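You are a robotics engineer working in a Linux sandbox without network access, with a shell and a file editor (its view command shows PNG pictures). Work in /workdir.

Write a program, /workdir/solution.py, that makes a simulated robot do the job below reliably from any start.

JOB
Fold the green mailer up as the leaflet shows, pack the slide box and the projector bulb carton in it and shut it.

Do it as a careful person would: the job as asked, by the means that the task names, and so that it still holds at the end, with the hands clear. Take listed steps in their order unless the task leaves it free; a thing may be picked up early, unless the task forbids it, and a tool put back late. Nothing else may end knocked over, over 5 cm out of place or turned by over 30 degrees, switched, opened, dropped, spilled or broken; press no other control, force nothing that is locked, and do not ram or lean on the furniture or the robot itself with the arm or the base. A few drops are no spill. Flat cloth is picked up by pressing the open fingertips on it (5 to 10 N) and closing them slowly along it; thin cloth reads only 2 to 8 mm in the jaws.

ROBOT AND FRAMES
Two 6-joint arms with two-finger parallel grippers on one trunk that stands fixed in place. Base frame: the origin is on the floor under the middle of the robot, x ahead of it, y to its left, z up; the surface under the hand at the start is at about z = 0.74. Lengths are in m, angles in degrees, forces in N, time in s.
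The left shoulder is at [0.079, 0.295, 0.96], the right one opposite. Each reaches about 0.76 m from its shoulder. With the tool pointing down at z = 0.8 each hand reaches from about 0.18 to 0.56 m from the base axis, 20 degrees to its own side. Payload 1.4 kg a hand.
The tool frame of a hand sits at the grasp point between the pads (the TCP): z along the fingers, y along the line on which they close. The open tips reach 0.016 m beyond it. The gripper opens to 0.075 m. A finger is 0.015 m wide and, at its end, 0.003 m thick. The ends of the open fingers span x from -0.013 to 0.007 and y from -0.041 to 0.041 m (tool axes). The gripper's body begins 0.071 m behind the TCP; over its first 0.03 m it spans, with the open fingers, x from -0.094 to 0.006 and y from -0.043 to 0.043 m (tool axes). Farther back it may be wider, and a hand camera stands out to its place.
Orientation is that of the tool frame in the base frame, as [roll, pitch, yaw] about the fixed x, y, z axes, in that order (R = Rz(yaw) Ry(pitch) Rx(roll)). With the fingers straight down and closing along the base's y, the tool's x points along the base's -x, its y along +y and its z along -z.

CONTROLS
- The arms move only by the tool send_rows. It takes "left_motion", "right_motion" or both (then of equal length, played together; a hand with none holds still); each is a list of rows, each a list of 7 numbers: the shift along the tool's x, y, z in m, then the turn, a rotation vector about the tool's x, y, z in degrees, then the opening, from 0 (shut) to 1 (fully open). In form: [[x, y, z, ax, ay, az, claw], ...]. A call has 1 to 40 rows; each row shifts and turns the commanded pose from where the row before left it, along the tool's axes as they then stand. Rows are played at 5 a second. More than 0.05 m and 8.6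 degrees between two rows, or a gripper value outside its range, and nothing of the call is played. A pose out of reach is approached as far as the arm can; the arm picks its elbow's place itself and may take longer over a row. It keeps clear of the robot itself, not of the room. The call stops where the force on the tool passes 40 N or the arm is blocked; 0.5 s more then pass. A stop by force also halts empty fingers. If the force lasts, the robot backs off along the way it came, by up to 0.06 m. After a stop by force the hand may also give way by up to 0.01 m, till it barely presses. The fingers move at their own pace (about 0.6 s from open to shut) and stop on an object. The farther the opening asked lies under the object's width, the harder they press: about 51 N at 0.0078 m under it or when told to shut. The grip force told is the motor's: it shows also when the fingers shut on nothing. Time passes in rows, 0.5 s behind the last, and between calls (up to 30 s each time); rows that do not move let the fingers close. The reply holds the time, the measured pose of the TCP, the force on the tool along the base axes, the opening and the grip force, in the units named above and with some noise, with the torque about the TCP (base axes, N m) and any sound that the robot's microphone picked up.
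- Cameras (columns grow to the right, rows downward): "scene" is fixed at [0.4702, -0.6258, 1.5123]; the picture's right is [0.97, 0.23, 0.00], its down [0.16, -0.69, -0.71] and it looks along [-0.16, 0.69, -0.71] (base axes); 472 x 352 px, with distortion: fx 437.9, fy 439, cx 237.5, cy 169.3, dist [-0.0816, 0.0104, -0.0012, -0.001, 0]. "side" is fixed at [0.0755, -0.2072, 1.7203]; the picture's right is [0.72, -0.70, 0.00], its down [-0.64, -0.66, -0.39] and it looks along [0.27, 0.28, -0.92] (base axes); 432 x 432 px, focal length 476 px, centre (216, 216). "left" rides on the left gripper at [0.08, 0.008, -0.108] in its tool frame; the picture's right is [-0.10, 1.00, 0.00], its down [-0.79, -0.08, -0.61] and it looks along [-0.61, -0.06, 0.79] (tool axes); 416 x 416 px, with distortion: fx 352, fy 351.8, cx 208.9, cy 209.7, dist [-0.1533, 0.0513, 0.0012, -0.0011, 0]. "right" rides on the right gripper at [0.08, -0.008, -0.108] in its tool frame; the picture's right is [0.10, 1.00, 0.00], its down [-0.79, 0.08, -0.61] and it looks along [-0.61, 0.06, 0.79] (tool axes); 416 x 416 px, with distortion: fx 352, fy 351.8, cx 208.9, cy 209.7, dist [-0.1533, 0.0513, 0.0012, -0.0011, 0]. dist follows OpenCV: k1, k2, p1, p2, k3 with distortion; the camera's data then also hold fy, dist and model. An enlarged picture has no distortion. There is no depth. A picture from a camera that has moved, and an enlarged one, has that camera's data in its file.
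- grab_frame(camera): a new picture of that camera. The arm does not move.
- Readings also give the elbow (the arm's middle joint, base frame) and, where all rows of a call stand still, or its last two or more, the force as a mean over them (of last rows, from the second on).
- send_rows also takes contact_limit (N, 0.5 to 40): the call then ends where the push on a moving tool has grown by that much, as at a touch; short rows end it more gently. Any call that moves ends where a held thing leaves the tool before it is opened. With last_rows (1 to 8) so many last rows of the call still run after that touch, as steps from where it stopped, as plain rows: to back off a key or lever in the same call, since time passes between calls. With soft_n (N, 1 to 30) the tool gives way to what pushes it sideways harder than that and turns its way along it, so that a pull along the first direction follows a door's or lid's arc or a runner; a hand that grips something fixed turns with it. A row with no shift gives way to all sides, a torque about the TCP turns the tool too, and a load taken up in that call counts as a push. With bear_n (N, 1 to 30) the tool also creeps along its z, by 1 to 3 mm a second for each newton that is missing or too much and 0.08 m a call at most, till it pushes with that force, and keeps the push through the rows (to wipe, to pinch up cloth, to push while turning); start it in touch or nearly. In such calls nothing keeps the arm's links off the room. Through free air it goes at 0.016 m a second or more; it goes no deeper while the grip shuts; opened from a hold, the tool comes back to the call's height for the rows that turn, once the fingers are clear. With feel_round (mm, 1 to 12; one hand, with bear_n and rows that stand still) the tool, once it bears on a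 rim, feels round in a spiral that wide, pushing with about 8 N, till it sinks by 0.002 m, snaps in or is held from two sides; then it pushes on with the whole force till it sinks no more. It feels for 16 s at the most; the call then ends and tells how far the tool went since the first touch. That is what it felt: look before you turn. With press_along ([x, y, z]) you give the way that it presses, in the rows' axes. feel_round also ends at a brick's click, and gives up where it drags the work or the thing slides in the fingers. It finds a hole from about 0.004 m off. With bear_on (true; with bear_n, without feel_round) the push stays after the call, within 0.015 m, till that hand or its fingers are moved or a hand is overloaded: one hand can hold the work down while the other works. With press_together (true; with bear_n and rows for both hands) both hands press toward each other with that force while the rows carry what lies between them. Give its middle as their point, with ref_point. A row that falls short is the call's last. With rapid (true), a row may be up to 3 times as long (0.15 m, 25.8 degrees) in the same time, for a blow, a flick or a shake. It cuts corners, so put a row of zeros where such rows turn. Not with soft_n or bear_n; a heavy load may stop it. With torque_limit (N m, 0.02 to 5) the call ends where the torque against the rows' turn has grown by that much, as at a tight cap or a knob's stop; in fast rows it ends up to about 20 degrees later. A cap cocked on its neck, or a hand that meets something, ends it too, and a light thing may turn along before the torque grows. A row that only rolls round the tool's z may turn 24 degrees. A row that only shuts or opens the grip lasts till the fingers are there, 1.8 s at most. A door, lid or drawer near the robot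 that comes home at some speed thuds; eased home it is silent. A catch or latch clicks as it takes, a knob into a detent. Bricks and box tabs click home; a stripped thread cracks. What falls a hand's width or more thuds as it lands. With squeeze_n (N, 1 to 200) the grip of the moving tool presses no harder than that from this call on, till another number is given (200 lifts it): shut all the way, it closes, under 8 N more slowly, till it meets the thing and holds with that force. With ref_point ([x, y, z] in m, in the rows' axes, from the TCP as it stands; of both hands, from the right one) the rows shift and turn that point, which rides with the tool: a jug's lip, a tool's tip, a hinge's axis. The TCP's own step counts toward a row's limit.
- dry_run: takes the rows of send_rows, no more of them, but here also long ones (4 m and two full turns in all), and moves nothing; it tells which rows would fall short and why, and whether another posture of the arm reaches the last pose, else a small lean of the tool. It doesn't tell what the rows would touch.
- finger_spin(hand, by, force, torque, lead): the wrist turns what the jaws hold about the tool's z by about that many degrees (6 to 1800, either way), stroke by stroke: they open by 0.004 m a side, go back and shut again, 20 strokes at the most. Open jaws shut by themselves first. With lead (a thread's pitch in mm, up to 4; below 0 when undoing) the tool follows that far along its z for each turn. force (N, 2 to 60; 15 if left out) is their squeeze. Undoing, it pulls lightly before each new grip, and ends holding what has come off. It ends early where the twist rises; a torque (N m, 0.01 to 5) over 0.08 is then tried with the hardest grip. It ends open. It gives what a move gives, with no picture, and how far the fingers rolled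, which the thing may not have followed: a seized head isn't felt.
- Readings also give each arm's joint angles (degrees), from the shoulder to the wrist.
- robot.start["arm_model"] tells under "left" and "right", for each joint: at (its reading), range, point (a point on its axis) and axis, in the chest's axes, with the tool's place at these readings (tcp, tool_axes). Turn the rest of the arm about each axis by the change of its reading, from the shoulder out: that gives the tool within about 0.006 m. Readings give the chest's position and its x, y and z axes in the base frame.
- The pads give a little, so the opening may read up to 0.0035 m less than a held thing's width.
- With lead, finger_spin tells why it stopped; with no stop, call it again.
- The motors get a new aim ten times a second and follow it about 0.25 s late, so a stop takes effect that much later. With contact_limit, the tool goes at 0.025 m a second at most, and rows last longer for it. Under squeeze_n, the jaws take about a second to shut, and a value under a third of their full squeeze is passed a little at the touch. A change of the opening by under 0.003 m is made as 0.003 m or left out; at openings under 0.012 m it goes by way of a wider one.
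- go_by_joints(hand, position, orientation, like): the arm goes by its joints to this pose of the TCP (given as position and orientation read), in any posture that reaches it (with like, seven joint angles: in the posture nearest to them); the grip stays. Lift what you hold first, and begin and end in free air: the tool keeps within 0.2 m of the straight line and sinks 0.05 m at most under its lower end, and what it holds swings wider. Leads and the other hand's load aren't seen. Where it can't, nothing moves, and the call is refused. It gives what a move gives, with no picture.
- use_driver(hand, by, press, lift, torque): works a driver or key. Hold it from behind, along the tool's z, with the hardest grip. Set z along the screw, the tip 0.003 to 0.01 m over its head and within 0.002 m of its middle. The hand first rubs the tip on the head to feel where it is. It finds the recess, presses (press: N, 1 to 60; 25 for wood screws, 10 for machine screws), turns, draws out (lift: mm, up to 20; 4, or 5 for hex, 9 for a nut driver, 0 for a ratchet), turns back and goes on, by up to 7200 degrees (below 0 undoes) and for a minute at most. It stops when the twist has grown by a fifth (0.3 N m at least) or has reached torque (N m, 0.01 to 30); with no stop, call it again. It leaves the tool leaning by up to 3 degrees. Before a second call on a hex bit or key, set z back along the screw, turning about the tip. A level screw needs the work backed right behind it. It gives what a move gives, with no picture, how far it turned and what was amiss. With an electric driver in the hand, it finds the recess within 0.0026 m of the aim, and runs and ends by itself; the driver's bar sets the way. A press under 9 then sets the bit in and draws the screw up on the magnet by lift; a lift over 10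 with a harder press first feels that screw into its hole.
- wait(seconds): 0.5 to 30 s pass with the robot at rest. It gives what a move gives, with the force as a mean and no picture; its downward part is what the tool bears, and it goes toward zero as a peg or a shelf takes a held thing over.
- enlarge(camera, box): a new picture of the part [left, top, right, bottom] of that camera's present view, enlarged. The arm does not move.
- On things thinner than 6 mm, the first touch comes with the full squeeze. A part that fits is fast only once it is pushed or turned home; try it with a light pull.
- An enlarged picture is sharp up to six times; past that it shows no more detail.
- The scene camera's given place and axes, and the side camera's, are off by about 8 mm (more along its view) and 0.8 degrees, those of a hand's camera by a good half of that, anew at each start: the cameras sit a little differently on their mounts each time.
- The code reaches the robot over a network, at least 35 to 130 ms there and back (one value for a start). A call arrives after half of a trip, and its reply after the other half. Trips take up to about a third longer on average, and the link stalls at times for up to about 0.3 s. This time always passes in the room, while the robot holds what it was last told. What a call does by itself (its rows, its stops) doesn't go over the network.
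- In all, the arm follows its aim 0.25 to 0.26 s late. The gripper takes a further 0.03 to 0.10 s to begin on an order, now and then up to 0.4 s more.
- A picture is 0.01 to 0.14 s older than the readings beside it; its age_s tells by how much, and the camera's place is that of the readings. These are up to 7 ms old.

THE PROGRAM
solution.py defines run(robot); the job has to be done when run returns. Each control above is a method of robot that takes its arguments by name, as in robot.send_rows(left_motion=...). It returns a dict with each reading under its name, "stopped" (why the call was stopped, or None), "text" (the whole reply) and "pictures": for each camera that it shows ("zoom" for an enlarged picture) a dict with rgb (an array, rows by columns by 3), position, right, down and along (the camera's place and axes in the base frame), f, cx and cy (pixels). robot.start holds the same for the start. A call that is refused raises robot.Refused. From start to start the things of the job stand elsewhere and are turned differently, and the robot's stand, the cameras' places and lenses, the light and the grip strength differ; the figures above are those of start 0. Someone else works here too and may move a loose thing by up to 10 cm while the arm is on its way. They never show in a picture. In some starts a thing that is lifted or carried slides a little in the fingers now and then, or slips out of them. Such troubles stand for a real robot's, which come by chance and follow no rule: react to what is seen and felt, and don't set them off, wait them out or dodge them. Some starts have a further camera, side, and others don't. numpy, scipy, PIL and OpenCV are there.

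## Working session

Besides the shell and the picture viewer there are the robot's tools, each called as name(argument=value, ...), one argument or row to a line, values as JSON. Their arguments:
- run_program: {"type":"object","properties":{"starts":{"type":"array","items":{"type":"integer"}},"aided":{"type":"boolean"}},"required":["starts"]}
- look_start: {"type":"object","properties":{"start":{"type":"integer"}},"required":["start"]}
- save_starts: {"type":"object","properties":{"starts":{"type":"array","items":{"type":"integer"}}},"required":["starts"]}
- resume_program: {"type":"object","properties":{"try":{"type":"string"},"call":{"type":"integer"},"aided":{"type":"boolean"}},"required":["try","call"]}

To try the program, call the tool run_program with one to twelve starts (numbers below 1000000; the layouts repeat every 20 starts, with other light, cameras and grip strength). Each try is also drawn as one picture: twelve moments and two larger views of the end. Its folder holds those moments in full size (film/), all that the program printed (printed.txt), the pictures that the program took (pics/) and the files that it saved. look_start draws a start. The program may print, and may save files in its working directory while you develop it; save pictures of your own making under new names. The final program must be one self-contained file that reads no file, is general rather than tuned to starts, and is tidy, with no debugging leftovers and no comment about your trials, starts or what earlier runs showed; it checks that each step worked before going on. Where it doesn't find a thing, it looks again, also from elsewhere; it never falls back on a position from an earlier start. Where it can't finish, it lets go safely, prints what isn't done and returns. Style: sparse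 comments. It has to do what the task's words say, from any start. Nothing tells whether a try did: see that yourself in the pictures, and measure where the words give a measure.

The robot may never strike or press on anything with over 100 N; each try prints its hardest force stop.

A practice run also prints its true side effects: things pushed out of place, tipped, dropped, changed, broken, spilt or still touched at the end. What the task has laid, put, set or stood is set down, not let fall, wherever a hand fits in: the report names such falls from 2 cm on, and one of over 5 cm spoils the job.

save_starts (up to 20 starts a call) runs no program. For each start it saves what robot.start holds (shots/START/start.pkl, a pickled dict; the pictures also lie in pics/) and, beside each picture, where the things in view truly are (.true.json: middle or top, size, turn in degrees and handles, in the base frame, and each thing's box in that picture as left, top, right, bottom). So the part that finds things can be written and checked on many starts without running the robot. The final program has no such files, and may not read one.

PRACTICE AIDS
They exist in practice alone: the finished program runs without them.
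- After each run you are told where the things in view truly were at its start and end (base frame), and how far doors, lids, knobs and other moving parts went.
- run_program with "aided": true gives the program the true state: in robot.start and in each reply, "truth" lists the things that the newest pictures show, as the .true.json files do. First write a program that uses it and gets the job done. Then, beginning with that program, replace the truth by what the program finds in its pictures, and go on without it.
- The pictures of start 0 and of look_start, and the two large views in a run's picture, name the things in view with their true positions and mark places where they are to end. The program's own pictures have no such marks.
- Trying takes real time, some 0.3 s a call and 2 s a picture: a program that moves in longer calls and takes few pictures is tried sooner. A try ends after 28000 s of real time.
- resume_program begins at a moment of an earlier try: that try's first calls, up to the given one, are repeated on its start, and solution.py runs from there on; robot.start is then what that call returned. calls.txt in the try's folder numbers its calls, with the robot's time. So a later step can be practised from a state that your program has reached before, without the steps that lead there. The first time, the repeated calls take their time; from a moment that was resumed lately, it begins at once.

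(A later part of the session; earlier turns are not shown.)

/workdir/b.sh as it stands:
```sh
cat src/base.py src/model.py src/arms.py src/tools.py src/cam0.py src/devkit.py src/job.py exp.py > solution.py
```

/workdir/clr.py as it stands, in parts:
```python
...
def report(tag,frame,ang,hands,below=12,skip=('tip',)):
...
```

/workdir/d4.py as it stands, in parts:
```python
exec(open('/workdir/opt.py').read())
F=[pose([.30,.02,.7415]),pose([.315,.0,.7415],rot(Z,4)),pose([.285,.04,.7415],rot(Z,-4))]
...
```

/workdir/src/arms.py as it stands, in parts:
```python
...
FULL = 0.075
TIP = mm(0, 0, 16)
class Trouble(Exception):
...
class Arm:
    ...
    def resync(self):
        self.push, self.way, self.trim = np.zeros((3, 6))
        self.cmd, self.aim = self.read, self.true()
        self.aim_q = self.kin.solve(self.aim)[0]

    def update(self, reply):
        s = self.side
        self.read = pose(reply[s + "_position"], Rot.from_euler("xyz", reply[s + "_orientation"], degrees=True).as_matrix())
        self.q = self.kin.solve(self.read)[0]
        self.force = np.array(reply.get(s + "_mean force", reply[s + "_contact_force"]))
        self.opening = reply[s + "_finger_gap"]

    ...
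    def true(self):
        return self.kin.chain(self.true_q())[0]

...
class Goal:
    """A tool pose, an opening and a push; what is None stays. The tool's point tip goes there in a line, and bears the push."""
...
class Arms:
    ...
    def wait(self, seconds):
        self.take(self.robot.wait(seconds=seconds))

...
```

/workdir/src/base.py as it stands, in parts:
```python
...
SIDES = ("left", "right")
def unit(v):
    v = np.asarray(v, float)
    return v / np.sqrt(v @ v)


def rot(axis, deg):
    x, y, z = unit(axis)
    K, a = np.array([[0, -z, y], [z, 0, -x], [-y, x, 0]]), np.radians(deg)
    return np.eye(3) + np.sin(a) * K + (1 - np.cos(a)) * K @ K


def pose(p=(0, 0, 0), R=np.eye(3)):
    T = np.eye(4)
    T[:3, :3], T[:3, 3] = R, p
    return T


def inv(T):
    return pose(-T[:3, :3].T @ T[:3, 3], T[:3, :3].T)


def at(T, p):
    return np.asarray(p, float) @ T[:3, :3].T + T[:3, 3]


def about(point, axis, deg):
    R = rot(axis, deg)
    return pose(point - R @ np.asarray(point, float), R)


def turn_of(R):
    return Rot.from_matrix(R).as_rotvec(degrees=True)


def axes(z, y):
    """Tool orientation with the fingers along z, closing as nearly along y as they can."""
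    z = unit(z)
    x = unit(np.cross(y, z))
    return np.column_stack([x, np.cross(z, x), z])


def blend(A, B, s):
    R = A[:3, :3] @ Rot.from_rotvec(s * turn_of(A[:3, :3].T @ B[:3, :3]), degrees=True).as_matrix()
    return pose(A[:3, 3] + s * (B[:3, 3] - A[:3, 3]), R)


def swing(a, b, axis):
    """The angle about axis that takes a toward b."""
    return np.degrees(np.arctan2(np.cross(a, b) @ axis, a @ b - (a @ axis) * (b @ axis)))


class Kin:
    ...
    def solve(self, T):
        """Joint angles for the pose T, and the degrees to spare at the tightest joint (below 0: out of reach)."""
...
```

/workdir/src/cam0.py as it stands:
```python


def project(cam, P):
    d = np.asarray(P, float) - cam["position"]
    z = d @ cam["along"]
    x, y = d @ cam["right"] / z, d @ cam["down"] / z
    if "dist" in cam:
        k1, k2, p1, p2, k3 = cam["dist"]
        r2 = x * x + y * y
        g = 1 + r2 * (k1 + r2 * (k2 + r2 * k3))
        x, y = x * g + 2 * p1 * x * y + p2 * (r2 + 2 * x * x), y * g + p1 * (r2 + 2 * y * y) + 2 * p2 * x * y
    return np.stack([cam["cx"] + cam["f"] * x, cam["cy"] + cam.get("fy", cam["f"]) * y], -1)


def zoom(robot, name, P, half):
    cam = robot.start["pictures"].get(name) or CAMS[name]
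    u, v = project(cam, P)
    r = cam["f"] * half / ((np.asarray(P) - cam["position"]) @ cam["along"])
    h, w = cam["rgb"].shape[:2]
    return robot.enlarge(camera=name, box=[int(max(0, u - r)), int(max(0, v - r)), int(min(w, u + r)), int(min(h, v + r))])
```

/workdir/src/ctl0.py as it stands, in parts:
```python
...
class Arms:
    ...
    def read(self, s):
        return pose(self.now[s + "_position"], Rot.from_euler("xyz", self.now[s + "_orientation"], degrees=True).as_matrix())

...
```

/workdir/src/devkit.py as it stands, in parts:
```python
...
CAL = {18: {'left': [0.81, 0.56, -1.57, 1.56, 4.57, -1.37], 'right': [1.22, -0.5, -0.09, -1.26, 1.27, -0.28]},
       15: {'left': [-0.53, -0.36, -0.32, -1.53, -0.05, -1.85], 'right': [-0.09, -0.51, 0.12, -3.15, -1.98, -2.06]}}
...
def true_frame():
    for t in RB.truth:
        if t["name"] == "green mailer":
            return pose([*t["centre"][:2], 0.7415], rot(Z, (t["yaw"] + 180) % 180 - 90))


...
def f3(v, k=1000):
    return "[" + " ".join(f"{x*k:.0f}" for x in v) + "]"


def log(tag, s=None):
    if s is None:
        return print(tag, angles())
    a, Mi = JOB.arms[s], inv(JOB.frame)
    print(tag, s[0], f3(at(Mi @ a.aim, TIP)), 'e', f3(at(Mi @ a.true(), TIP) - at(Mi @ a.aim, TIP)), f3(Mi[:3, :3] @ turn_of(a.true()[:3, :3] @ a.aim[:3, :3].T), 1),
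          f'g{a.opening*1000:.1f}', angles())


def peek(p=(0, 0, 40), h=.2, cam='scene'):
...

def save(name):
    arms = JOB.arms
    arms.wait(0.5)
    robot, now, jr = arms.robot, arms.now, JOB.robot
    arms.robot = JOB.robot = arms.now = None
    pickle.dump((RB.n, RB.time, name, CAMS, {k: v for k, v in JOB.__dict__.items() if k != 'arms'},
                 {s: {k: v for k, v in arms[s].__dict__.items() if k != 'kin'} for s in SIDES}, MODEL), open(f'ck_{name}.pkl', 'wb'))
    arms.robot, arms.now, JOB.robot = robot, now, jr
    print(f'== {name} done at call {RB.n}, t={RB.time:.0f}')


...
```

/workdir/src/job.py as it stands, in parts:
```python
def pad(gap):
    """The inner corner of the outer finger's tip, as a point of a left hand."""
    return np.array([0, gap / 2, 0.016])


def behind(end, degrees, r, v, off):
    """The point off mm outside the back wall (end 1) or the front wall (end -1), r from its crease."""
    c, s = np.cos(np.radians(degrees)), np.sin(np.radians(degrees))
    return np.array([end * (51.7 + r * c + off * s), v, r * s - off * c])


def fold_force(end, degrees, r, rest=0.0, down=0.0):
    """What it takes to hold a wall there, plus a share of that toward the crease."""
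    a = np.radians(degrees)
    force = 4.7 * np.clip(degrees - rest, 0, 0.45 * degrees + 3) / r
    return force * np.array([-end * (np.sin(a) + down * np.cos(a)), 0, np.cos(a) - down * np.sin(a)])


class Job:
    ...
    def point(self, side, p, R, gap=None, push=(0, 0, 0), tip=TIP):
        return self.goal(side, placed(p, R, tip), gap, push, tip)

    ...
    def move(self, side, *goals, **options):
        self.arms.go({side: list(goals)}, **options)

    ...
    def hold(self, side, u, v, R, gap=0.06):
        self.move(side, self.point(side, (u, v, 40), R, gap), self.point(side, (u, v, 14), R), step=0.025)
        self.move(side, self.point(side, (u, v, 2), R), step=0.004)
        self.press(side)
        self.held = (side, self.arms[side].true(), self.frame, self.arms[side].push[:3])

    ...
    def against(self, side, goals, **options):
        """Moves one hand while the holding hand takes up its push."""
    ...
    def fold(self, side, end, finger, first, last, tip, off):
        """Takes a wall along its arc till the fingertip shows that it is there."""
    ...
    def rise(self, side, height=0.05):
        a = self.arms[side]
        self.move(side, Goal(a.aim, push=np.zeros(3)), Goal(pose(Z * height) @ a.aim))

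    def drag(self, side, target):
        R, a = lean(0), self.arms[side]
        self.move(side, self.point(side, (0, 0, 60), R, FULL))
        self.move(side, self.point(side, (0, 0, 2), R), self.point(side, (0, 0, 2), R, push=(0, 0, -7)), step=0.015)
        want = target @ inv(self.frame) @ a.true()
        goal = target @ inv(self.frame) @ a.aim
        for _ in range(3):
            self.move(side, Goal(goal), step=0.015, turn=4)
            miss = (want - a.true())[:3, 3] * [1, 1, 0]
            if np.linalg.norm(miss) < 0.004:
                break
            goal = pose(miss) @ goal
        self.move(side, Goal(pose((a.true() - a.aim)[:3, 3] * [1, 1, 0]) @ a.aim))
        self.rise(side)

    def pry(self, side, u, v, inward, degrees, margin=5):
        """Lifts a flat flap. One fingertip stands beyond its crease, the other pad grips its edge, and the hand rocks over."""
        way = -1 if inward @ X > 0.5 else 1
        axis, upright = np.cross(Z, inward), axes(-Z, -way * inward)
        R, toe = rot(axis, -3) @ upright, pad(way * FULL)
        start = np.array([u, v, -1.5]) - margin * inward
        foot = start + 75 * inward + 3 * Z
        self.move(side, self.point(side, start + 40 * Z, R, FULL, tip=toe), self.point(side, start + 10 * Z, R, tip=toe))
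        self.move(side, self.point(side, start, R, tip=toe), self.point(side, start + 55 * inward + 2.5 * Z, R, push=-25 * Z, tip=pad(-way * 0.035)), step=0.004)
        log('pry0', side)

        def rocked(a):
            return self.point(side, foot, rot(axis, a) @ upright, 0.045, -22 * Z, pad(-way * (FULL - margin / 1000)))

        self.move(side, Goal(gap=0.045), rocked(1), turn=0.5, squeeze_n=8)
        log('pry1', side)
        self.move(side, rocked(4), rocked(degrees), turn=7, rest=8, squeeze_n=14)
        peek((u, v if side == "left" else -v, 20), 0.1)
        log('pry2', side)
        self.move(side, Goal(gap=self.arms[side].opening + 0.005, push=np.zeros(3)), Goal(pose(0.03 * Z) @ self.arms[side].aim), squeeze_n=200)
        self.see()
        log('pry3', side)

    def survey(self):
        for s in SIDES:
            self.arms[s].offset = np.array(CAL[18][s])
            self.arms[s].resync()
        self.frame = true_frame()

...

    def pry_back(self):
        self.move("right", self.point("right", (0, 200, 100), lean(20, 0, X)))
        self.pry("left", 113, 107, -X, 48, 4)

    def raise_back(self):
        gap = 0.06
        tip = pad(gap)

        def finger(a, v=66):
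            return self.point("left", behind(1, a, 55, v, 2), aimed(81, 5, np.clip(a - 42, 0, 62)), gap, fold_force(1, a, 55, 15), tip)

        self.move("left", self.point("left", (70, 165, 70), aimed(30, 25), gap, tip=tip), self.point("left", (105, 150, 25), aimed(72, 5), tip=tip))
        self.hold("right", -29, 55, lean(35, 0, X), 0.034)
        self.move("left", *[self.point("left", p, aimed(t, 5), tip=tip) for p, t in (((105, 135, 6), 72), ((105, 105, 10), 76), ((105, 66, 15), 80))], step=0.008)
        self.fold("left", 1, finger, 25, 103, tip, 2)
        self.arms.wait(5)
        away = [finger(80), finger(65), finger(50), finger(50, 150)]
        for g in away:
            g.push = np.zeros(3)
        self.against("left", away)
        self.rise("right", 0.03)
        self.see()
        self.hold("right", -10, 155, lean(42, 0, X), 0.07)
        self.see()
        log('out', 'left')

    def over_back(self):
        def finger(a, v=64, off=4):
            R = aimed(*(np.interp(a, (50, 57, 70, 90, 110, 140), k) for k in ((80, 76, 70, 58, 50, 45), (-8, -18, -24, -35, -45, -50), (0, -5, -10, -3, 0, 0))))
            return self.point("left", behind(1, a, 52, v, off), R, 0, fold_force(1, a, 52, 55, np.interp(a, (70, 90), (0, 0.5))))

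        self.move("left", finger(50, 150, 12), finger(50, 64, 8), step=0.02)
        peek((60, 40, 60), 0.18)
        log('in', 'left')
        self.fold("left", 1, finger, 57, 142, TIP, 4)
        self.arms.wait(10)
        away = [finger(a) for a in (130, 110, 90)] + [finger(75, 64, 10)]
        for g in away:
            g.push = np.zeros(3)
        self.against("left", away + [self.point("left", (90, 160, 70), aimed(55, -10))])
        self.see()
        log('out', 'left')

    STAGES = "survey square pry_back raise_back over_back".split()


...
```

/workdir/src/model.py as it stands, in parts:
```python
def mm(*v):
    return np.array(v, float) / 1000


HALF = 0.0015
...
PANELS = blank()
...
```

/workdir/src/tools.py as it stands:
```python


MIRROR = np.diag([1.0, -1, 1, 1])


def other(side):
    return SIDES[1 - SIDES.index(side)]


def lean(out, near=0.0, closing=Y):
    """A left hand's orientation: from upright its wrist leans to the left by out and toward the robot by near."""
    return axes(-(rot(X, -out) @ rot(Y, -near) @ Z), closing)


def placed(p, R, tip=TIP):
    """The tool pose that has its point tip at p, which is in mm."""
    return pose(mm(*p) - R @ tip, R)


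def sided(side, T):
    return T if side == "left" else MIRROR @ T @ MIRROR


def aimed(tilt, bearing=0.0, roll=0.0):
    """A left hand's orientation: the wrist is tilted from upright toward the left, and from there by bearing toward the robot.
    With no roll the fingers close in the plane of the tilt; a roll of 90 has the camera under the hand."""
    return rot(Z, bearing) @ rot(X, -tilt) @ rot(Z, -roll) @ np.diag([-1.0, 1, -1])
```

```bash
cd /workdir; cat > src/room.py <<'E'


TABLE = 0.74
SIZE = {"slide box": mm(100, 54, 19), "bulb carton": mm(85, 40, 19)}
HOME, WORK = pose([0.30, -0.01, TABLE + HALF]), pose([0.39, -0.01, TABLE + HALF])
PARK = {"left": pose([0.47, 0.295, TABLE]), "right": pose([0.505, -0.22, TABLE], rot(Z, 90))}


def rectangle(T, low, high):
    return at(T, [(low[0], low[1], 0), (high[0], low[1], 0), (high[0], high[1], 0), (low[0], high[1], 0)])


def footprint(name, T, fingers=0.0):
    half = SIZE[name] / 2 + fingers * Y
    return rectangle(T, -half, half)


def sweep(A, B):
    """The ground that the flat mailer covers on its way from A to B."""
    return [at(blend(A, B, s), np.pad(p[3], ((0, 0), (0, 1)))) for s in np.linspace(0, 1, 12) for p in PANELS.values()]


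ELBOW_ROOM = sweep(HOME, HOME) + [rectangle(HOME, mm(-130, -235), mm(155, 235)), rectangle(HOME, mm(60, 0), mm(230, 250))]


class Ground:
    """How far places on the table are from a set of outlines."""

    CELL, CORNER = 0.004, np.array([0, -0.7])

    def __init__(self, outlines):
        free = np.ones((350, 250), np.uint8)
        for outline in outlines:
            cv2.fillPoly(free, [self.cells(outline)], 0)
        self.room = self.CELL * cv2.distanceTransform(free, cv2.DIST_L2, 5)

    def cells(self, points):
        return np.clip((points[:, :2] - self.CORNER) / self.CELL + 0.5, 0, (249, 349)).astype(np.int32)

    def around(self, outline):
        edge = np.linspace(outline, np.roll(outline, 1, 0), 12).reshape(-1, 3)
        return self.room[tuple(self.cells(edge).T[::-1])].min()


def grasps(steep=False):
    """Tool poses in an item's frame, the best first."""
    leans = ((0, 0), (12, 0)) if steep else ((12, 0), (0, 0), (25, 0), (-15, 0), (35, 0), (-30, 0), (12, 10), (12, -10), (30, 10), (30, -10), (-30, 10), (-30, -10))
    return [placed((0, 0, 7 + abs(pitch) / 10), rot(Z, yaw) @ rot(Y, -pitch) @ rot(X, roll) @ lean(0)) for pitch, roll in leans for yaw in (0, 180)]


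def spots(side):
    """Places to put an item down, the best first."""
    best = PARK[side]
    all_ = [pose([x, y, TABLE], rot(Z, yaw)) for x in np.arange(0.325, 0.53, 0.015) for y in np.arange(-0.28, 0.3, 0.0125) for yaw in (0, 90)]
    return [best] + sorted(all_, key=lambda T: np.linalg.norm(T[:3, 3] - best[:3, 3]))
E
echo 'cat src/base.py src/model.py src/arms.py src/tools.py src/room.py src/cam0.py src/devkit.py src/job.py exp.py > solution.py' > b.sh
python3 - <<'E'
s=open('src/job.py').read()
a=s.index("    def survey"); b=s.index("    def pry_back")
s=s[:a]+'''    def reaches(self, side, *poses):
        return all(self.arms[side].kin.solve(pose(Z * lift) @ T)[1] > 4 for T in poses for lift in (0, 0.07))

    def grasp(self, side, places, steep=False):
        return next((G for G in grasps(steep) if self.reaches(side, *(T @ G for T in places))), None)

    def travel(self, side, T, gap=None, height=0.86):
        """Goes up, across and down to T."""
        a = self.arms[side]
        way = [pose(Z * max(0, height - P[2, 3])) @ P for P in (a.aim, T)]
        self.move(side, *[Goal(P, gap) for P in way if a.kin.solve(P)[1] > 0], Goal(T, gap))

    def pick(self, side, name, G):
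        T, width = self.item[name] @ G, SIZE[name][1]
        self.travel(side, pose(0.04 * Z) @ T, min(FULL, width + 0.022))
        self.move(side, Goal(T), step=0.01)
        self.move(side, Goal(gap=0), rest=7, squeeze_n=15)
        log('picked', side)
        if abs(self.arms[side].opening - width) > 0.006:
            raise Trouble(f"the {name} is not in the hand")

    def put(self, side, name, T):
        self.move(side, Goal(pose(0.012 * Z) @ T), step=0.02)
        self.move(side, Goal(T, push=-2 * Z), step=0.004)
        log('put', side)
        self.move(side, Goal(gap=SIZE[name][1] + 0.005, push=np.zeros(3)), rest=2, squeeze_n=200)

    def clear(self, needed, wanted):
        """Takes the items off the ground that is needed, and if it can off the ground that is wanted later."""
        for name in self.item:
            side = "left" if self.item[name][1, 3] > 0 else "right"
            if Ground(needed).around(footprint(name, self.item[name])) > 0.01 and self.grasp(side, [self.item[name]], True) is not None:
                continue
            others = [footprint(n, T, 0.02) for n, T in self.item.items() if n != name]
            options = ((spot, self.grasp(side, [self.item[name], spot]))
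                       for ground in (Ground(needed + wanted + others), Ground(needed + others))
                       for place in spots(side) if ground.around(footprint(name, place)) > 0.014
                       for spot in (place, place @ pose(R=rot(Z, 180))))
            spot, G = next((o for o in options if o[1] is not None), (None, None))
            if spot is None:
                raise Trouble(f"there is no place for the {name}")
            self.pick(side, name, G)
            self.travel(side, pose(0.04 * Z) @ spot @ G, height=0.83)
            self.put(side, name, spot @ G)
            self.move(side, Goal(pose(0.07 * Z) @ spot @ G))
            self.item[name] = spot

    def survey(self):
        for s in SIDES:
            self.arms[s].offset = np.array(CAL[18][s])
            self.arms[s].resync()
        self.frame = true_frame()
        self.item = {n: pose([*t["centre"][:2], TABLE], rot(Z, t["yaw"])) for n in SIZE for t in RB.truth if t["name"].endswith(n)}

    def see(self):
        peek()
        self.frame = true_frame()

    def square(self):
        self.clear(sweep(self.frame, HOME), ELBOW_ROOM)
        self.clear(sweep(self.frame, HOME) + ELBOW_ROOM, [])
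        self.drag("right", HOME)
        self.see()
        log('dragged')

'''+s[b:]
s=s.replace('self.hold("right", -29, 55, lean(35, 0, X), 0.034)','self.hold("right", -24, 62, lean(42, 0, X), 0.05)').replace("finger, 25, 103,","finger, 25, 98,")
open('src/job.py','w').write(s)
E
sh b.sh
```

```text
(no output)
```

run_program(
  starts=[18],
  aided=true,
)

```text
start 18: the program ran to its end; ended at 107 s after 50 calls; force stops 0; side effects: ml box right inner is still touched; picture: runs/047_start18/film.png
truly, at the start (base frame, m): green mailer middle [0.336, -0.103, 0.741], turned -91.0 degrees; slide box middle [0.49, 0.253, 0.749], turned -8.0 degrees; green mailer inside top [0.34, -0.103, 0.743], turned -91.0 degrees; projector bulb carton middle [0.543, -0.367, 0.749], turned -74.0 degrees; pump strainer middle [0.375, 0.65, 0.904], turned -90.0 degrees; pump housing middle [0.384, 0.642, 0.869], turned -90.0 degrees; pump gasket middle [0.375, 0.65, 0.841], turned -90.0 degrees; scrap tray middle [0.45, 0.415, 0.754], turned -90.0 degrees; worn impeller middle [0.27, 0.46, 0.753], turned -90.0 degrees; pump motor middle [0.375, 0.65, 0.828], turned -90.0 degrees; knurled panel nut middle [0.26, -0.551, 0.755], turned -90.0 degrees; knurled panel nut middle [0.26, -0.609, 0.755], turned -90.0 degrees; cartridge fuse middle [0.321, -0.58, 0.761], turned -90.0 degrees; cartridge fuse middle [0.369, -0.58, 0.761], turned -90.0 degrees; fuse parts board middle [0.35, -0.58, 0.752], turned -90.0 degrees; main plug middle [0.44, -0.58, 0.772], turned -90.0 degrees
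truly, at the end (base frame, m): green mailer middle [0.303, -0.015, 0.742], turned -92.0 degrees; slide box middle [0.464, 0.287, 0.749], turned 0.0 degrees; green mailer inside top [0.307, -0.015, 0.743], turned -92.0 degrees; projector bulb carton middle [0.543, -0.367, 0.749], turned -74.0 degrees; green mailer right wall top middle [0.297, -0.167, 0.741], turned to -0.9 degrees (shut 90.0, open 0.0); green mailer right inner wall middle [0.296, -0.202, 0.741], turned to 1.0 degrees (shut 90.0, open 0.0); green mailer right outer wall middle [0.299, -0.131, 0.742], turned to -0.0 degrees (shut 90.0, open 0.0); green mailer left lid wing middle [0.383, 0.078, 0.854], turned to -1.3 degrees (shut 90.0, open 0.0); green mailer left back ear middle [0.366, 0.085, 0.772], turned to -1.3 degrees (shut 90.0, open 0.0); green mailer right back ear middle [0.358, -0.12, 0.772], turned to -1.3 degrees (shut 90.0, open 0.0); green mailer right front ear middle [0.217, -0.115, 0.742], turned to 1.4 degrees (shut 90.0, open 0.0); green mailer left wall top middle [0.309, 0.137, 0.742], turned to 0.2 degrees (shut 90.0, open 0.0); green mailer left inner wall middle [0.311, 0.171, 0.742], turned to -0.0 degrees (shut 90.0, open 0.0); green mailer left outer wall middle [0.308, 0.101, 0.742], turned to 0.0 degrees (shut 90.0, open 0.0); green mailer right lid wing middle [0.375, -0.114, 0.854], turned to 0.1 degrees (shut 90.0, open 0.0); green mailer lid middle [0.379, -0.018, 0.854], turned to -0.1 degrees (shut 90.0, open 0.0)
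truly, parts that move: green mailer left inner wall turns from 90 (shut) to 0 (open) degrees: -0 at the start, -0 to 0.1 on the way, -0 at the end; green mailer left wall top turns from 90 (shut) to 0 (open) degrees: -0 at the start, -0 to 0.6 on the way, 0.2 at the end; green mailer left lid wing turns from 90 (shut) to 0 (open) degrees: 0 at the start, -1.3 to 0.2 on the way, -1.3 at the end; green mailer left back ear turns from 90 (shut) to 0 (open) degrees: 0 at the start, -2.1 to 10.9 on the way, -1.3 at the end; green mailer left outer wall turns from 90 (shut) to 0 (open) degrees: -0 at the start, -0.4 to 1.6 on the way, 0 at the end; green mailer back wall turns from 90 (shut) to 0 (open) degrees: -0 at the start, -0 to 136.1 on the way, 136.1 at the end; green mailer front wall turns from 90 (shut) to 0 (open) degrees: 0 at the start, 0 to 0.3 on the way, 0.2 at the end; green mailer right outer wall turns from 90 (shut) to 0 (open) degrees: -0 at the start, -0.1 to 0.9 on the way, -0 at the end
== survey done at call 1, t=1
picked l [148 359 7] e [-1 -2 -2] [-0 0 -0] g53.7  | [0.336, -0.103, 0.741] y-1 t0
put l [127 400 7] e [-5 1 -3] [0 1 0] g53.7  | [0.336, -0.103, 0.741] y-1 t0
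dragged  | [0.305, -0.019, 0.741] y-4 t0
== square done at call 17, t=29
pry0 l [79 107 0] e [2 -3 -1] [0 -1 -0] g74.2  | [0.305, -0.019, 0.741] y-4 t0
pry1 l [77 107 2] e [4 -4 0] [-1 -1 -0] g64.9 ba=4 Lbaea=3 | [0.309, -0.019, 0.742] y-4 t0
pry2 l [66 107 28] e [3 -9 -4] [-3 1 -0] g57.4 ba=47 Lbaea=11 Lfrea=1 Lou=2 | [0.307, -0.019, 0.744] y-5 t2
pry3 l [66 107 58] e [0 -0 2] [0 -0 -0] g62.1 ba=16 Lfrea=1 | [0.305, -0.019, 0.742] y-4 t0
== pry_back done at call 26, t=53
press 18
fold 98 101 r56 [306 -20] -4.5 l [21 61 71] e [-1 2 1] [-0 0 -0] g59.5 ba=100 Lbaea=2 Lliwi=-1 li=-1 Rbaea=-1 Rfrea=1 Rou=1 | [0.304, -0.016, 0.742] y-2 t0
press 18
out l [91 138 70] e [-2 1 0] [0 0 -0] g59.1 ba=52 Lbaea=1 Rbaea=-1 Rfrea=1 Rin=1 | [0.304, -0.015, 0.742] y-2 t0
== raise_back done at call 42, t=86
in l [91 64 35] e [-0 1 1] [-0 0 0] g0.0 ba=52 Lbaea=1 Rbaea=-1 Rfrea=1 Rin=1 Rto=-1 | [0.304, -0.015, 0.742] y-2 t0
fold 142 142 r41 [305 -14] -2.2 l [13 64 35] e [10 3 -7] [0 -3 -0] g0.0 ba=136 Lbaea=-1 Lliwi=-1 li=-1 Rbaea=-1 Rfrea=1 Rin=1 Rto=-1 | [0.304, -0.015, 0.741] y-2 t0
out l [91 160 70] e [0 1 1] [-0 0 0] g0.0 Lbaea=-1 Lliwi=-1 Rbaea=-1 Rfrea=1 Rin=1 Rto=-1 | [0.303, -0.015, 0.742] y-2 t0
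== over_back done at call 50, t=107
```

```bash
cd /workdir
cat > d5.py <<'E'
exec(open('/workdir/opt.py').read())
for x0 in (.37,.40):
  M=pose([x0,-.01,.7415])
  for v,lam in ((100,0),(100,15),(100,25),(100,35),(70,25)):
    for ph in (-3,35,48):
      R=rot(Y,ph)@lean(lam,0,X)
      T=M@placed((-42,v,2),R,pad(.07))
      report(f'{x0} v{v} l{lam} {ph}',M,{'back':85,'front':max(ph,0)},{'left':(T,.07)},8,('tip','finger'))
E
OMP_NUM_THREADS=1 python3 d5.py
```

```text
0.37 v100 l0 -3 | l q[49, 33, 118, 27, 92, -41] sp57 
0.37 v100 l0 35 | l q[36, 58, 75, 76, 70, -59] sp12 j4/lid:-30 m5/lid:-30 j4/tuck:-29 m5/tuck:-18 fore/tuck:-17 cyl/tuck:0 m5/Lwing:1 cyl/lid:1 j4/Lwing:3 cyl/Lwing:8
0.37 v100 l0 48 | l q[34, 73, 52, 98, 66, -66] sp-10 fore/tuck:-29 m5/lid:-26 cyl/lid:-26 cyl/tuck:-17 m5/tuck:-17 m5/Lwing:-15 cyl/Lwing:-14 j4/lid:-2 j4/tuck:3
0.37 v100 l15 -3 | l q[43, 25, 131, 12, 81, -47] sp44 
0.37 v100 l15 35 | l q[31, 51, 87, 65, 60, -61] sp23 j4/Lwing:-25 m5/Lwing:-24 j4/lid:-19 m5/lid:-18 j4/tuck:-14 m5/tuck:-13 fore/tuck:7
0.37 v100 l15 48 | l q[28, 65, 67, 86, 55, -67] sp2 cyl/Lwing:-30 m5/Lwing:-20 cyl/lid:-3 rail/back:2 m5/lid:2 rail/lid:4 j4/Lwing:5 fore/tuck:6 m5/tuck:8
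0.37 v100 l25 -3 | l q[38, 22, 138, 2, 72, -50] sp37 
0.37 v100 l25 35 | l q[27, 47, 95, 58, 52, -62] sp30 j4/Lwing:-15 m5/Lwing:-14
0.37 v100 l25 48 | l q[24, 61, 76, 79, 48, -68] sp9 cyl/Lwing:-24 m5/Lwing:-14 rail/back:-5 rail/lid:-3 rail/Lwing:1 rail/Lback ear:3 j4/Lwing:4 box/lid:8 box/Lwing:8
0.37 v100 l35 -3 | l q[32, 21, 144, -8, 62, -53] sp31 
0.37 v100 l35 35 | l q[23, 44, 102, 51, 45, -63] sp37 j4/Lwing:-3 m5/Lwing:-3
0.37 v100 l35 48 | l q[21, 57, 84, 72, 41, -69] sp16 rail/Lwing:-6 rail/Lback ear:-6 rail/back:-6 rail/lid:-3 cyl/Lwing:-2 box/Lwing:6 m5/Lwing:7
0.37 v70 l25 -3 | l q[42, 25, 133, 2, 74, -46] sp42 
0.37 v70 l25 35 | l q[30, 49, 91, 57, 51, -58] sp31 j4/Lwing:-24 m5/Lwing:-22 j4/lid:-17 m5/lid:-16 j4/tuck:-13 m5/tuck:-12
0.37 v70 l25 48 | l q[28, 63, 71, 79, 46, -64] sp9 cyl/Lwing:-28 m5/Lwing:-23 rail/back:-5 cyl/lid:-5 rail/lid:-3 m5/lid:3 j4/Lwing:4 fore/tuck:6 box/lid:8 j4/lid:8
0.4 v100 l0 -3 | l q[45, 36, 112, 30, 92, -45] sp58 
0.4 v100 l0 35 | l q[34, 64, 63, 83, 71, -61] sp5 j4/lid:-31 m5/lid:-30 j4/tuck:-30 fore/tuck:-19 m5/tuck:-17 m5/Lwing:-0 cyl/tuck:0 cyl/lid:1 j4/Lwing:2 cyl/Lwing:8
0.4 v100 l0 48 | l q[32, 86, 26, 112, 67, -67] sp-24 fore/tuck:-30 m5/lid:-26 cyl/lid:-26 cyl/tuck:-17 m5/tuck:-17 m5/Lwing:-15 cyl/Lwing:-14 j4/lid:-2 j4/tuck:4
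0.4 v100 l15 -3 | l q[39, 28, 124, 15, 80, -50] sp51 
0.4 v100 l15 35 | l q[29, 56, 77, 72, 60, -63] sp16 j4/Lwing:-25 m5/Lwing:-23 j4/lid:-18 m5/lid:-16 j4/tuck:-13 m5/tuck:-11 fore/tuck:7
0.4 v100 l15 48 | l q[26, 73, 51, 95, 57, -69] sp-7 cyl/Lwing:-30 m5/Lwing:-20 cyl/lid:-3 rail/back:2 m5/lid:2 rail/lid:4 j4/Lwing:5 fore/tuck:5 m5/tuck:8
0.4 v100 l25 -3 | l q[34, 26, 131, 6, 71, -54] sp44 
0.4 v100 l25 35 | l q[25, 52, 85, 65, 53, -65] sp23 j4/Lwing:-16 m5/Lwing:-15
0.4 v100 l25 48 | l q[23, 67, 62, 87, 49, -70] sp1 cyl/Lwing:-24 m5/Lwing:-14 rail/back:-5 rail/lid:-3 rail/Lwing:1 rail/Lback ear:3 j4/Lwing:4 box/lid:8 box/Lwing:8
0.4 v100 l35 -3 | l q[29, 25, 137, -3, 61, -56] sp38 
0.4 v100 l35 35 | l q[21, 50, 92, 58, 45, -66] sp30 j4/Lwing:-3 m5/Lwing:-2
0.4 v100 l35 48 | l q[19, 63, 72, 80, 42, -71] sp8 rail/Lwing:-6 rail/Lback ear:-6 rail/back:-6 rail/lid:-3 cyl/Lwing:-2 box/Lwing:6 m5/Lwing:7
0.4 v70 l25 -3 | l q[39, 28, 127, 6, 73, -49] sp48 
0.4 v70 l25 35 | l q[28, 54, 81, 64, 52, -60] sp24 j4/Lwing:-24 m5/Lwing:-23 j4/lid:-16 m5/lid:-15 j4/tuck:-11 m5/tuck:-10
0.4 v70 l25 48 | l q[26, 70, 57, 88, 47, -66] sp0 cyl/Lwing:-28 m5/Lwing:-23 rail/back:-5 cyl/lid:-5 rail/lid:-3 j4/Lwing:4 m5/lid:4 fore/tuck:6 box/lid:8
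```

```bash
cd /workdir; python3 - <<'E'
s=open('src/devkit.py').read()
s=s.replace('''def save(name):''','''def full():
    RB.grab_frame(camera='side')
    T = {t['name']: t for t in RB.truth}
    peek()
    T.update({t['name']: t for t in RB.truth})
    RB.truth = list(T.values())


def save(name):''')
open('src/devkit.py','w').write(s)
s=open('src/room.py').read()
s=s.replace("pose([0.39, -0.01,","pose([0.40, -0.01,").replace("mm(155, 235)","mm(165, 235)").replace("pose([0.505, -0.22","pose([0.51, -0.23")
open('src/room.py','w').write(s)
s=open('src/job.py').read()
s=s.replace('''        peek()
        self.frame = true_frame()''','''        full()
        self.frame = true_frame()''')
a=s.index("    def drag(self"); b=s.index("    def pry(self")
s=s[:a]+'''    def drag(self, side, target, R):
        a = self.arms[side]
        self.travel(side, self.point(side, (-10, 0, 14), R).T, 0.06)
        self.move(side, self.point(side, (-10, 0, 2), R), Goal(push=-9 * Z), step=0.004)
        want = target @ inv(self.frame) @ a.true()
        goal = target @ inv(self.frame) @ a.aim
        for k in range(3):
            miss = (at(want, TIP) - at(a.true(), TIP)) * [1, 1, 0]
            askew = swing(a.true()[:3, 1], want[:3, 1], Z)
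            print('drag', f3(miss), round(askew, 1), f3(turn_of(a.true()[:3, :3] @ a.aim[:3, :3].T), 1))
            if np.linalg.norm(miss) < 0.003 and abs(askew) < 1:
                break
            if k:
                goal = pose(0.8 * miss) @ about(at(goal, TIP), Z, askew) @ goal
            self.move(side, *([] if k else [Goal(push=3.5 * unit(miss) - 9 * Z)]), Goal(goal), step=0.012, turn=3)
        self.move(side, Goal(pose((at(a.true(), TIP) - at(a.aim, TIP)) * [1, 1, 0]) @ a.aim, push=-5 * Z))
        self.rise(side)

'''+s[b:]
s=s.replace('self.drag("right", HOME)','self.drag("right", HOME, lean(15, 0, X))')
s=s.replace("def pry(self, side, u, v, inward, degrees, margin=5):","def pry(self, side, u, v, inward, degrees, margin=5, out=0):")
s=s.replace("axes(-Z, -way * inward)","rot(X, -out) @ axes(-Z, -way * inward)")
s=s.replace("start = np.array([u, v, -1.5]) - margin * inward","start = np.array([u, v, out / 9 - 1.5]) - margin * inward")
s=s.replace("np.interp(a, (70, 90), (0, 0.5))","np.interp(a, (70, 90), (0, 0.3))").replace("finger, 57, 142, TIP, 4)","finger, 57, 146, TIP, 7)")
s=s.replace("def finger(a, v=64, off=4):","def finger(a, v=64, off=6):")
a=s.index("    STAGES")
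s=s[:a]+'''    def shift(self):
        self.rise("right", 0.1)
        self.move("left", self.point("left", (0, 230, 120), lean(20, 0, X)))
        self.drag("right", WORK, lean(20, 0, X))
        self.see()
        log('shifted')
        self.move("right", self.point("right", (-10, 170, 80), lean(40, 0, X)))

    def pry_front(self):
        self.pry("left", -113.3, 88, X, 28, 4, 25)

    def fold_front(self):
        def finger(a, back=0):
            flank = np.radians(max(a, 76))
            p = behind(-1, a, 64.6, -45, 5 + back) + 12 * np.array([np.cos(flank), 0, -np.sin(flank)])
            force = fold_force(-1, a, 55, 10, np.interp(a, (10, 50, 80), (1.5, 0.7, 0.3)))
            return self.point("left", np.maximum(p, (-200, -100, 4)), lean(10, np.interp(a, (50, 150), (30, 20)), X), 0, force)

        self.hold("right", -10, 170, lean(42, 0, X), 0.07)
        self.travel("left", pose(-0.012 * X) @ finger(10).T, 0, 0.83)
        peek((-60, 0, 30), 0.15)
        log('front', 'left')
        self.move("left", *map(finger, range(10, 60, 6)))
        peek((-60, 0, 30), 0.15)
        log('front', 'left')
        self.fold("left", -1, finger, 60, 144, TIP, 6)
        self.arms.wait(10)
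        away = [finger(a) for a in (130, 110, 90)] + [finger(75, 8)]
        for g in away:
            g.push = np.zeros(3)
        self.against("left", away)
        self.rise("left", 0.06)
        self.see()
        log('out', 'left')

'''+s[a:]
s=s.replace('over_back".split()','over_back shift pry_front fold_front".split()')
open('src/job.py','w').write(s)
E
sh b.sh
```

```text
(no output)
```

resume_program(
  try="047_start18",
  call=42,
  aided=true,
)

```text
start 18: the program ran to its end; ended at 131 s after 24 calls; force stops 1, the hardest at 40 N; side effects: none; picture: runs/048_start18/film.png
truly, at the start (base frame, m): green mailer middle [0.336, -0.103, 0.741], turned -91.0 degrees; slide box middle [0.49, 0.253, 0.749], turned -8.0 degrees; green mailer inside top [0.34, -0.103, 0.743], turned -91.0 degrees; projector bulb carton middle [0.543, -0.367, 0.749], turned -74.0 degrees; pump strainer middle [0.375, 0.65, 0.904], turned -90.0 degrees; pump housing middle [0.384, 0.642, 0.869], turned -90.0 degrees; pump gasket middle [0.375, 0.65, 0.841], turned -90.0 degrees; scrap tray middle [0.45, 0.415, 0.754], turned -90.0 degrees; worn impeller middle [0.27, 0.46, 0.753], turned -90.0 degrees; pump motor middle [0.375, 0.65, 0.828], turned -90.0 degrees; knurled panel nut middle [0.26, -0.551, 0.755], turned -90.0 degrees; knurled panel nut middle [0.26, -0.609, 0.755], turned -90.0 degrees; cartridge fuse middle [0.321, -0.58, 0.761], turned -90.0 degrees; cartridge fuse middle [0.369, -0.58, 0.761], turned -90.0 degrees; fuse parts board middle [0.35, -0.58, 0.752], turned -90.0 degrees; main plug middle [0.44, -0.58, 0.772], turned -90.0 degrees
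truly, at the end (base frame, m): green mailer middle [0.373, -0.01, 0.741], turned -92.0 degrees; slide box middle [0.464, 0.287, 0.749], turned 0.0 degrees; green mailer inside top [0.377, -0.01, 0.743], turned -92.0 degrees; projector bulb carton middle [0.543, -0.367, 0.749], turned -74.0 degrees; green mailer left front ear middle [0.293, 0.095, 0.742], turned to 0.2 degrees (shut 90.0, open 0.0); green mailer left outer wall middle [0.376, 0.106, 0.741], turned to -0.0 degrees (shut 90.0, open 0.0); green mailer front wall middle [0.289, -0.007, 0.742], turned to 0.5 degrees (shut 90.0, open 0.0); green mailer right inner wall middle [0.368, -0.196, 0.742], turned to 0.7 degrees (shut 90.0, open 0.0); green mailer left wall top middle [0.377, 0.142, 0.742], turned to 0.1 degrees (shut 90.0, open 0.0); green mailer right wall top middle [0.368, -0.161, 0.742], turned to -0.7 degrees (shut 90.0, open 0.0); green mailer right outer wall middle [0.369, -0.125, 0.742], turned to 0.1 degrees (shut 90.0, open 0.0); green mailer left inner wall middle [0.378, 0.177, 0.742], turned to -0.0 degrees (shut 90.0, open 0.0); green mailer right back ear middle [0.432, -0.114, 0.771], turned to -1.1 degrees (shut 90.0, open 0.0); green mailer right lid wing middle [0.46, -0.108, 0.85], turned to 0.1 degrees (shut 90.0, open 0.0); green mailer left back ear middle [0.438, 0.091, 0.771], turned to -1.1 degrees (shut 90.0, open 0.0); green mailer right front ear middle [0.287, -0.11, 0.742], turned to 1.0 degrees (shut 90.0, open 0.0)
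truly, parts that move: green mailer left inner wall turns from 90 (shut) to 0 (open) degrees: -0 at the start, -0.1 to 0.1 on the way, -0 at the end; green mailer left wall top turns from 90 (shut) to 0 (open) degrees: -0 at the start, -0 to 0.6 on the way, 0.1 at the end; green mailer left lid wing turns from 90 (shut) to 0 (open) degrees: 0 at the start, -1.2 to 0.2 on the way, -1.2 at the end; green mailer left back ear turns from 90 (shut) to 0 (open) degrees: 0 at the start, -4.3 to 10.9 on the way, -1.1 at the end; green mailer left outer wall turns from 90 (shut) to 0 (open) degrees: -0 at the start, -0.4 to 1.6 on the way, -0 at the end; green mailer back wall turns from 90 (shut) to 0 (open) degrees: -0 at the start, -0 to 137.7 on the way, 70.6 at the end; green mailer front wall turns from 90 (shut) to 0 (open) degrees: 0 at the start, 0 to 0.5 on the way, 0.5 at the end; green mailer right outer wall turns from 90 (shut) to 0 (open) degrees: -0 at the start, -0.1 to 0.9 on the way, 0.1 at the end
in l [91 64 35] e [1 -0 1] [-0 0 0] g0.0 ba=52 Lbaea=1 Rbaea=-1 Rfrea=1 Rin=1 Rto=-1 | [0.304, -0.015, 0.742] y-2 t0
fold 146 146 r49 [305 -14] -2.4 l [12 64 34] e [5 3 -1] [1 -1 -0] g0.0 ba=137 Lbaea=-2 Lliwi=-1 li=-1 Rbaea=-3 Rfrea=1 Rin=1 Rto=-1 | [0.304, -0.015, 0.741] y-2 t0
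out l [91 160 70] e [-0 2 2] [-0 0 -0] g0.0 Lbaea=-1 Lliwi=-1 Rbaea=-1 Rfrea=1 Rin=1 Rto=-1 | [0.303, -0.015, 0.741] y-2 t0
== over_back done at call 51, t=108
drag [97 5 -0] 2.0 [0 -0 -0]
drag [2 3 0] -0.2 [-0 0 0]
drag [1 2 0] 0.1 [-1 0 0]
shifted ba=71 Lbaea=-1 Lliwi=-1 Rbaea=-1 Rfrea=1 | [0.373, -0.01, 0.741] y-2 t0
== shift done at call 63, t=127
TROUBLE a move ended early: stopped in row 8 (left hand): the force on the tool passed its limit at 40 N (the readings are from after the stop); the commanded pose is now the measured one
end Lbaea=-1 Rbaea=-1 Rfrea=1 Rin=1 Rto=-1 | [0.373, -0.01, 0.741] y-2 t0
```

```bash
cd /workdir; ls; wc -l src/*; cat b.sh; cat show.sh
```

```text
b.sh
cal1.py
cal2.py
cal3.py
clr.py
d1.py
d2.py
d3.py
d4.py
d5.py
dev.py
dry1.py
dry2.py
dry3.py
dry4.py
exp.py
fr1.py
fr2.py
g1.py
lay.py
mont.py
opt.py
pics
plot.py
pre.py
runs
shots
show.sh
solution.py
src
start0
t1.py
v
   23 src/aid.py
  114 src/arms.py
  101 src/base.py
   20 src/cam0.py
   72 src/ctl0.py
  100 src/devkit.py
  288 src/job.py
  155 src/job_old1.py
   45 src/model.py
   55 src/room.py
   27 src/tools.py
 1000 total
cat src/base.py src/model.py src/arms.py src/tools.py src/room.py src/cam0.py src/devkit.py src/job.py exp.py > solution.py
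#!/bin/bash
# show.sh cols size n : montage of last n pics of last run
d=$(ls -d runs/* | tail -1); date +%T
python3 mont.py v/a.png $1 $2 $(ls $d/pics/*.png | tail -$3)
```

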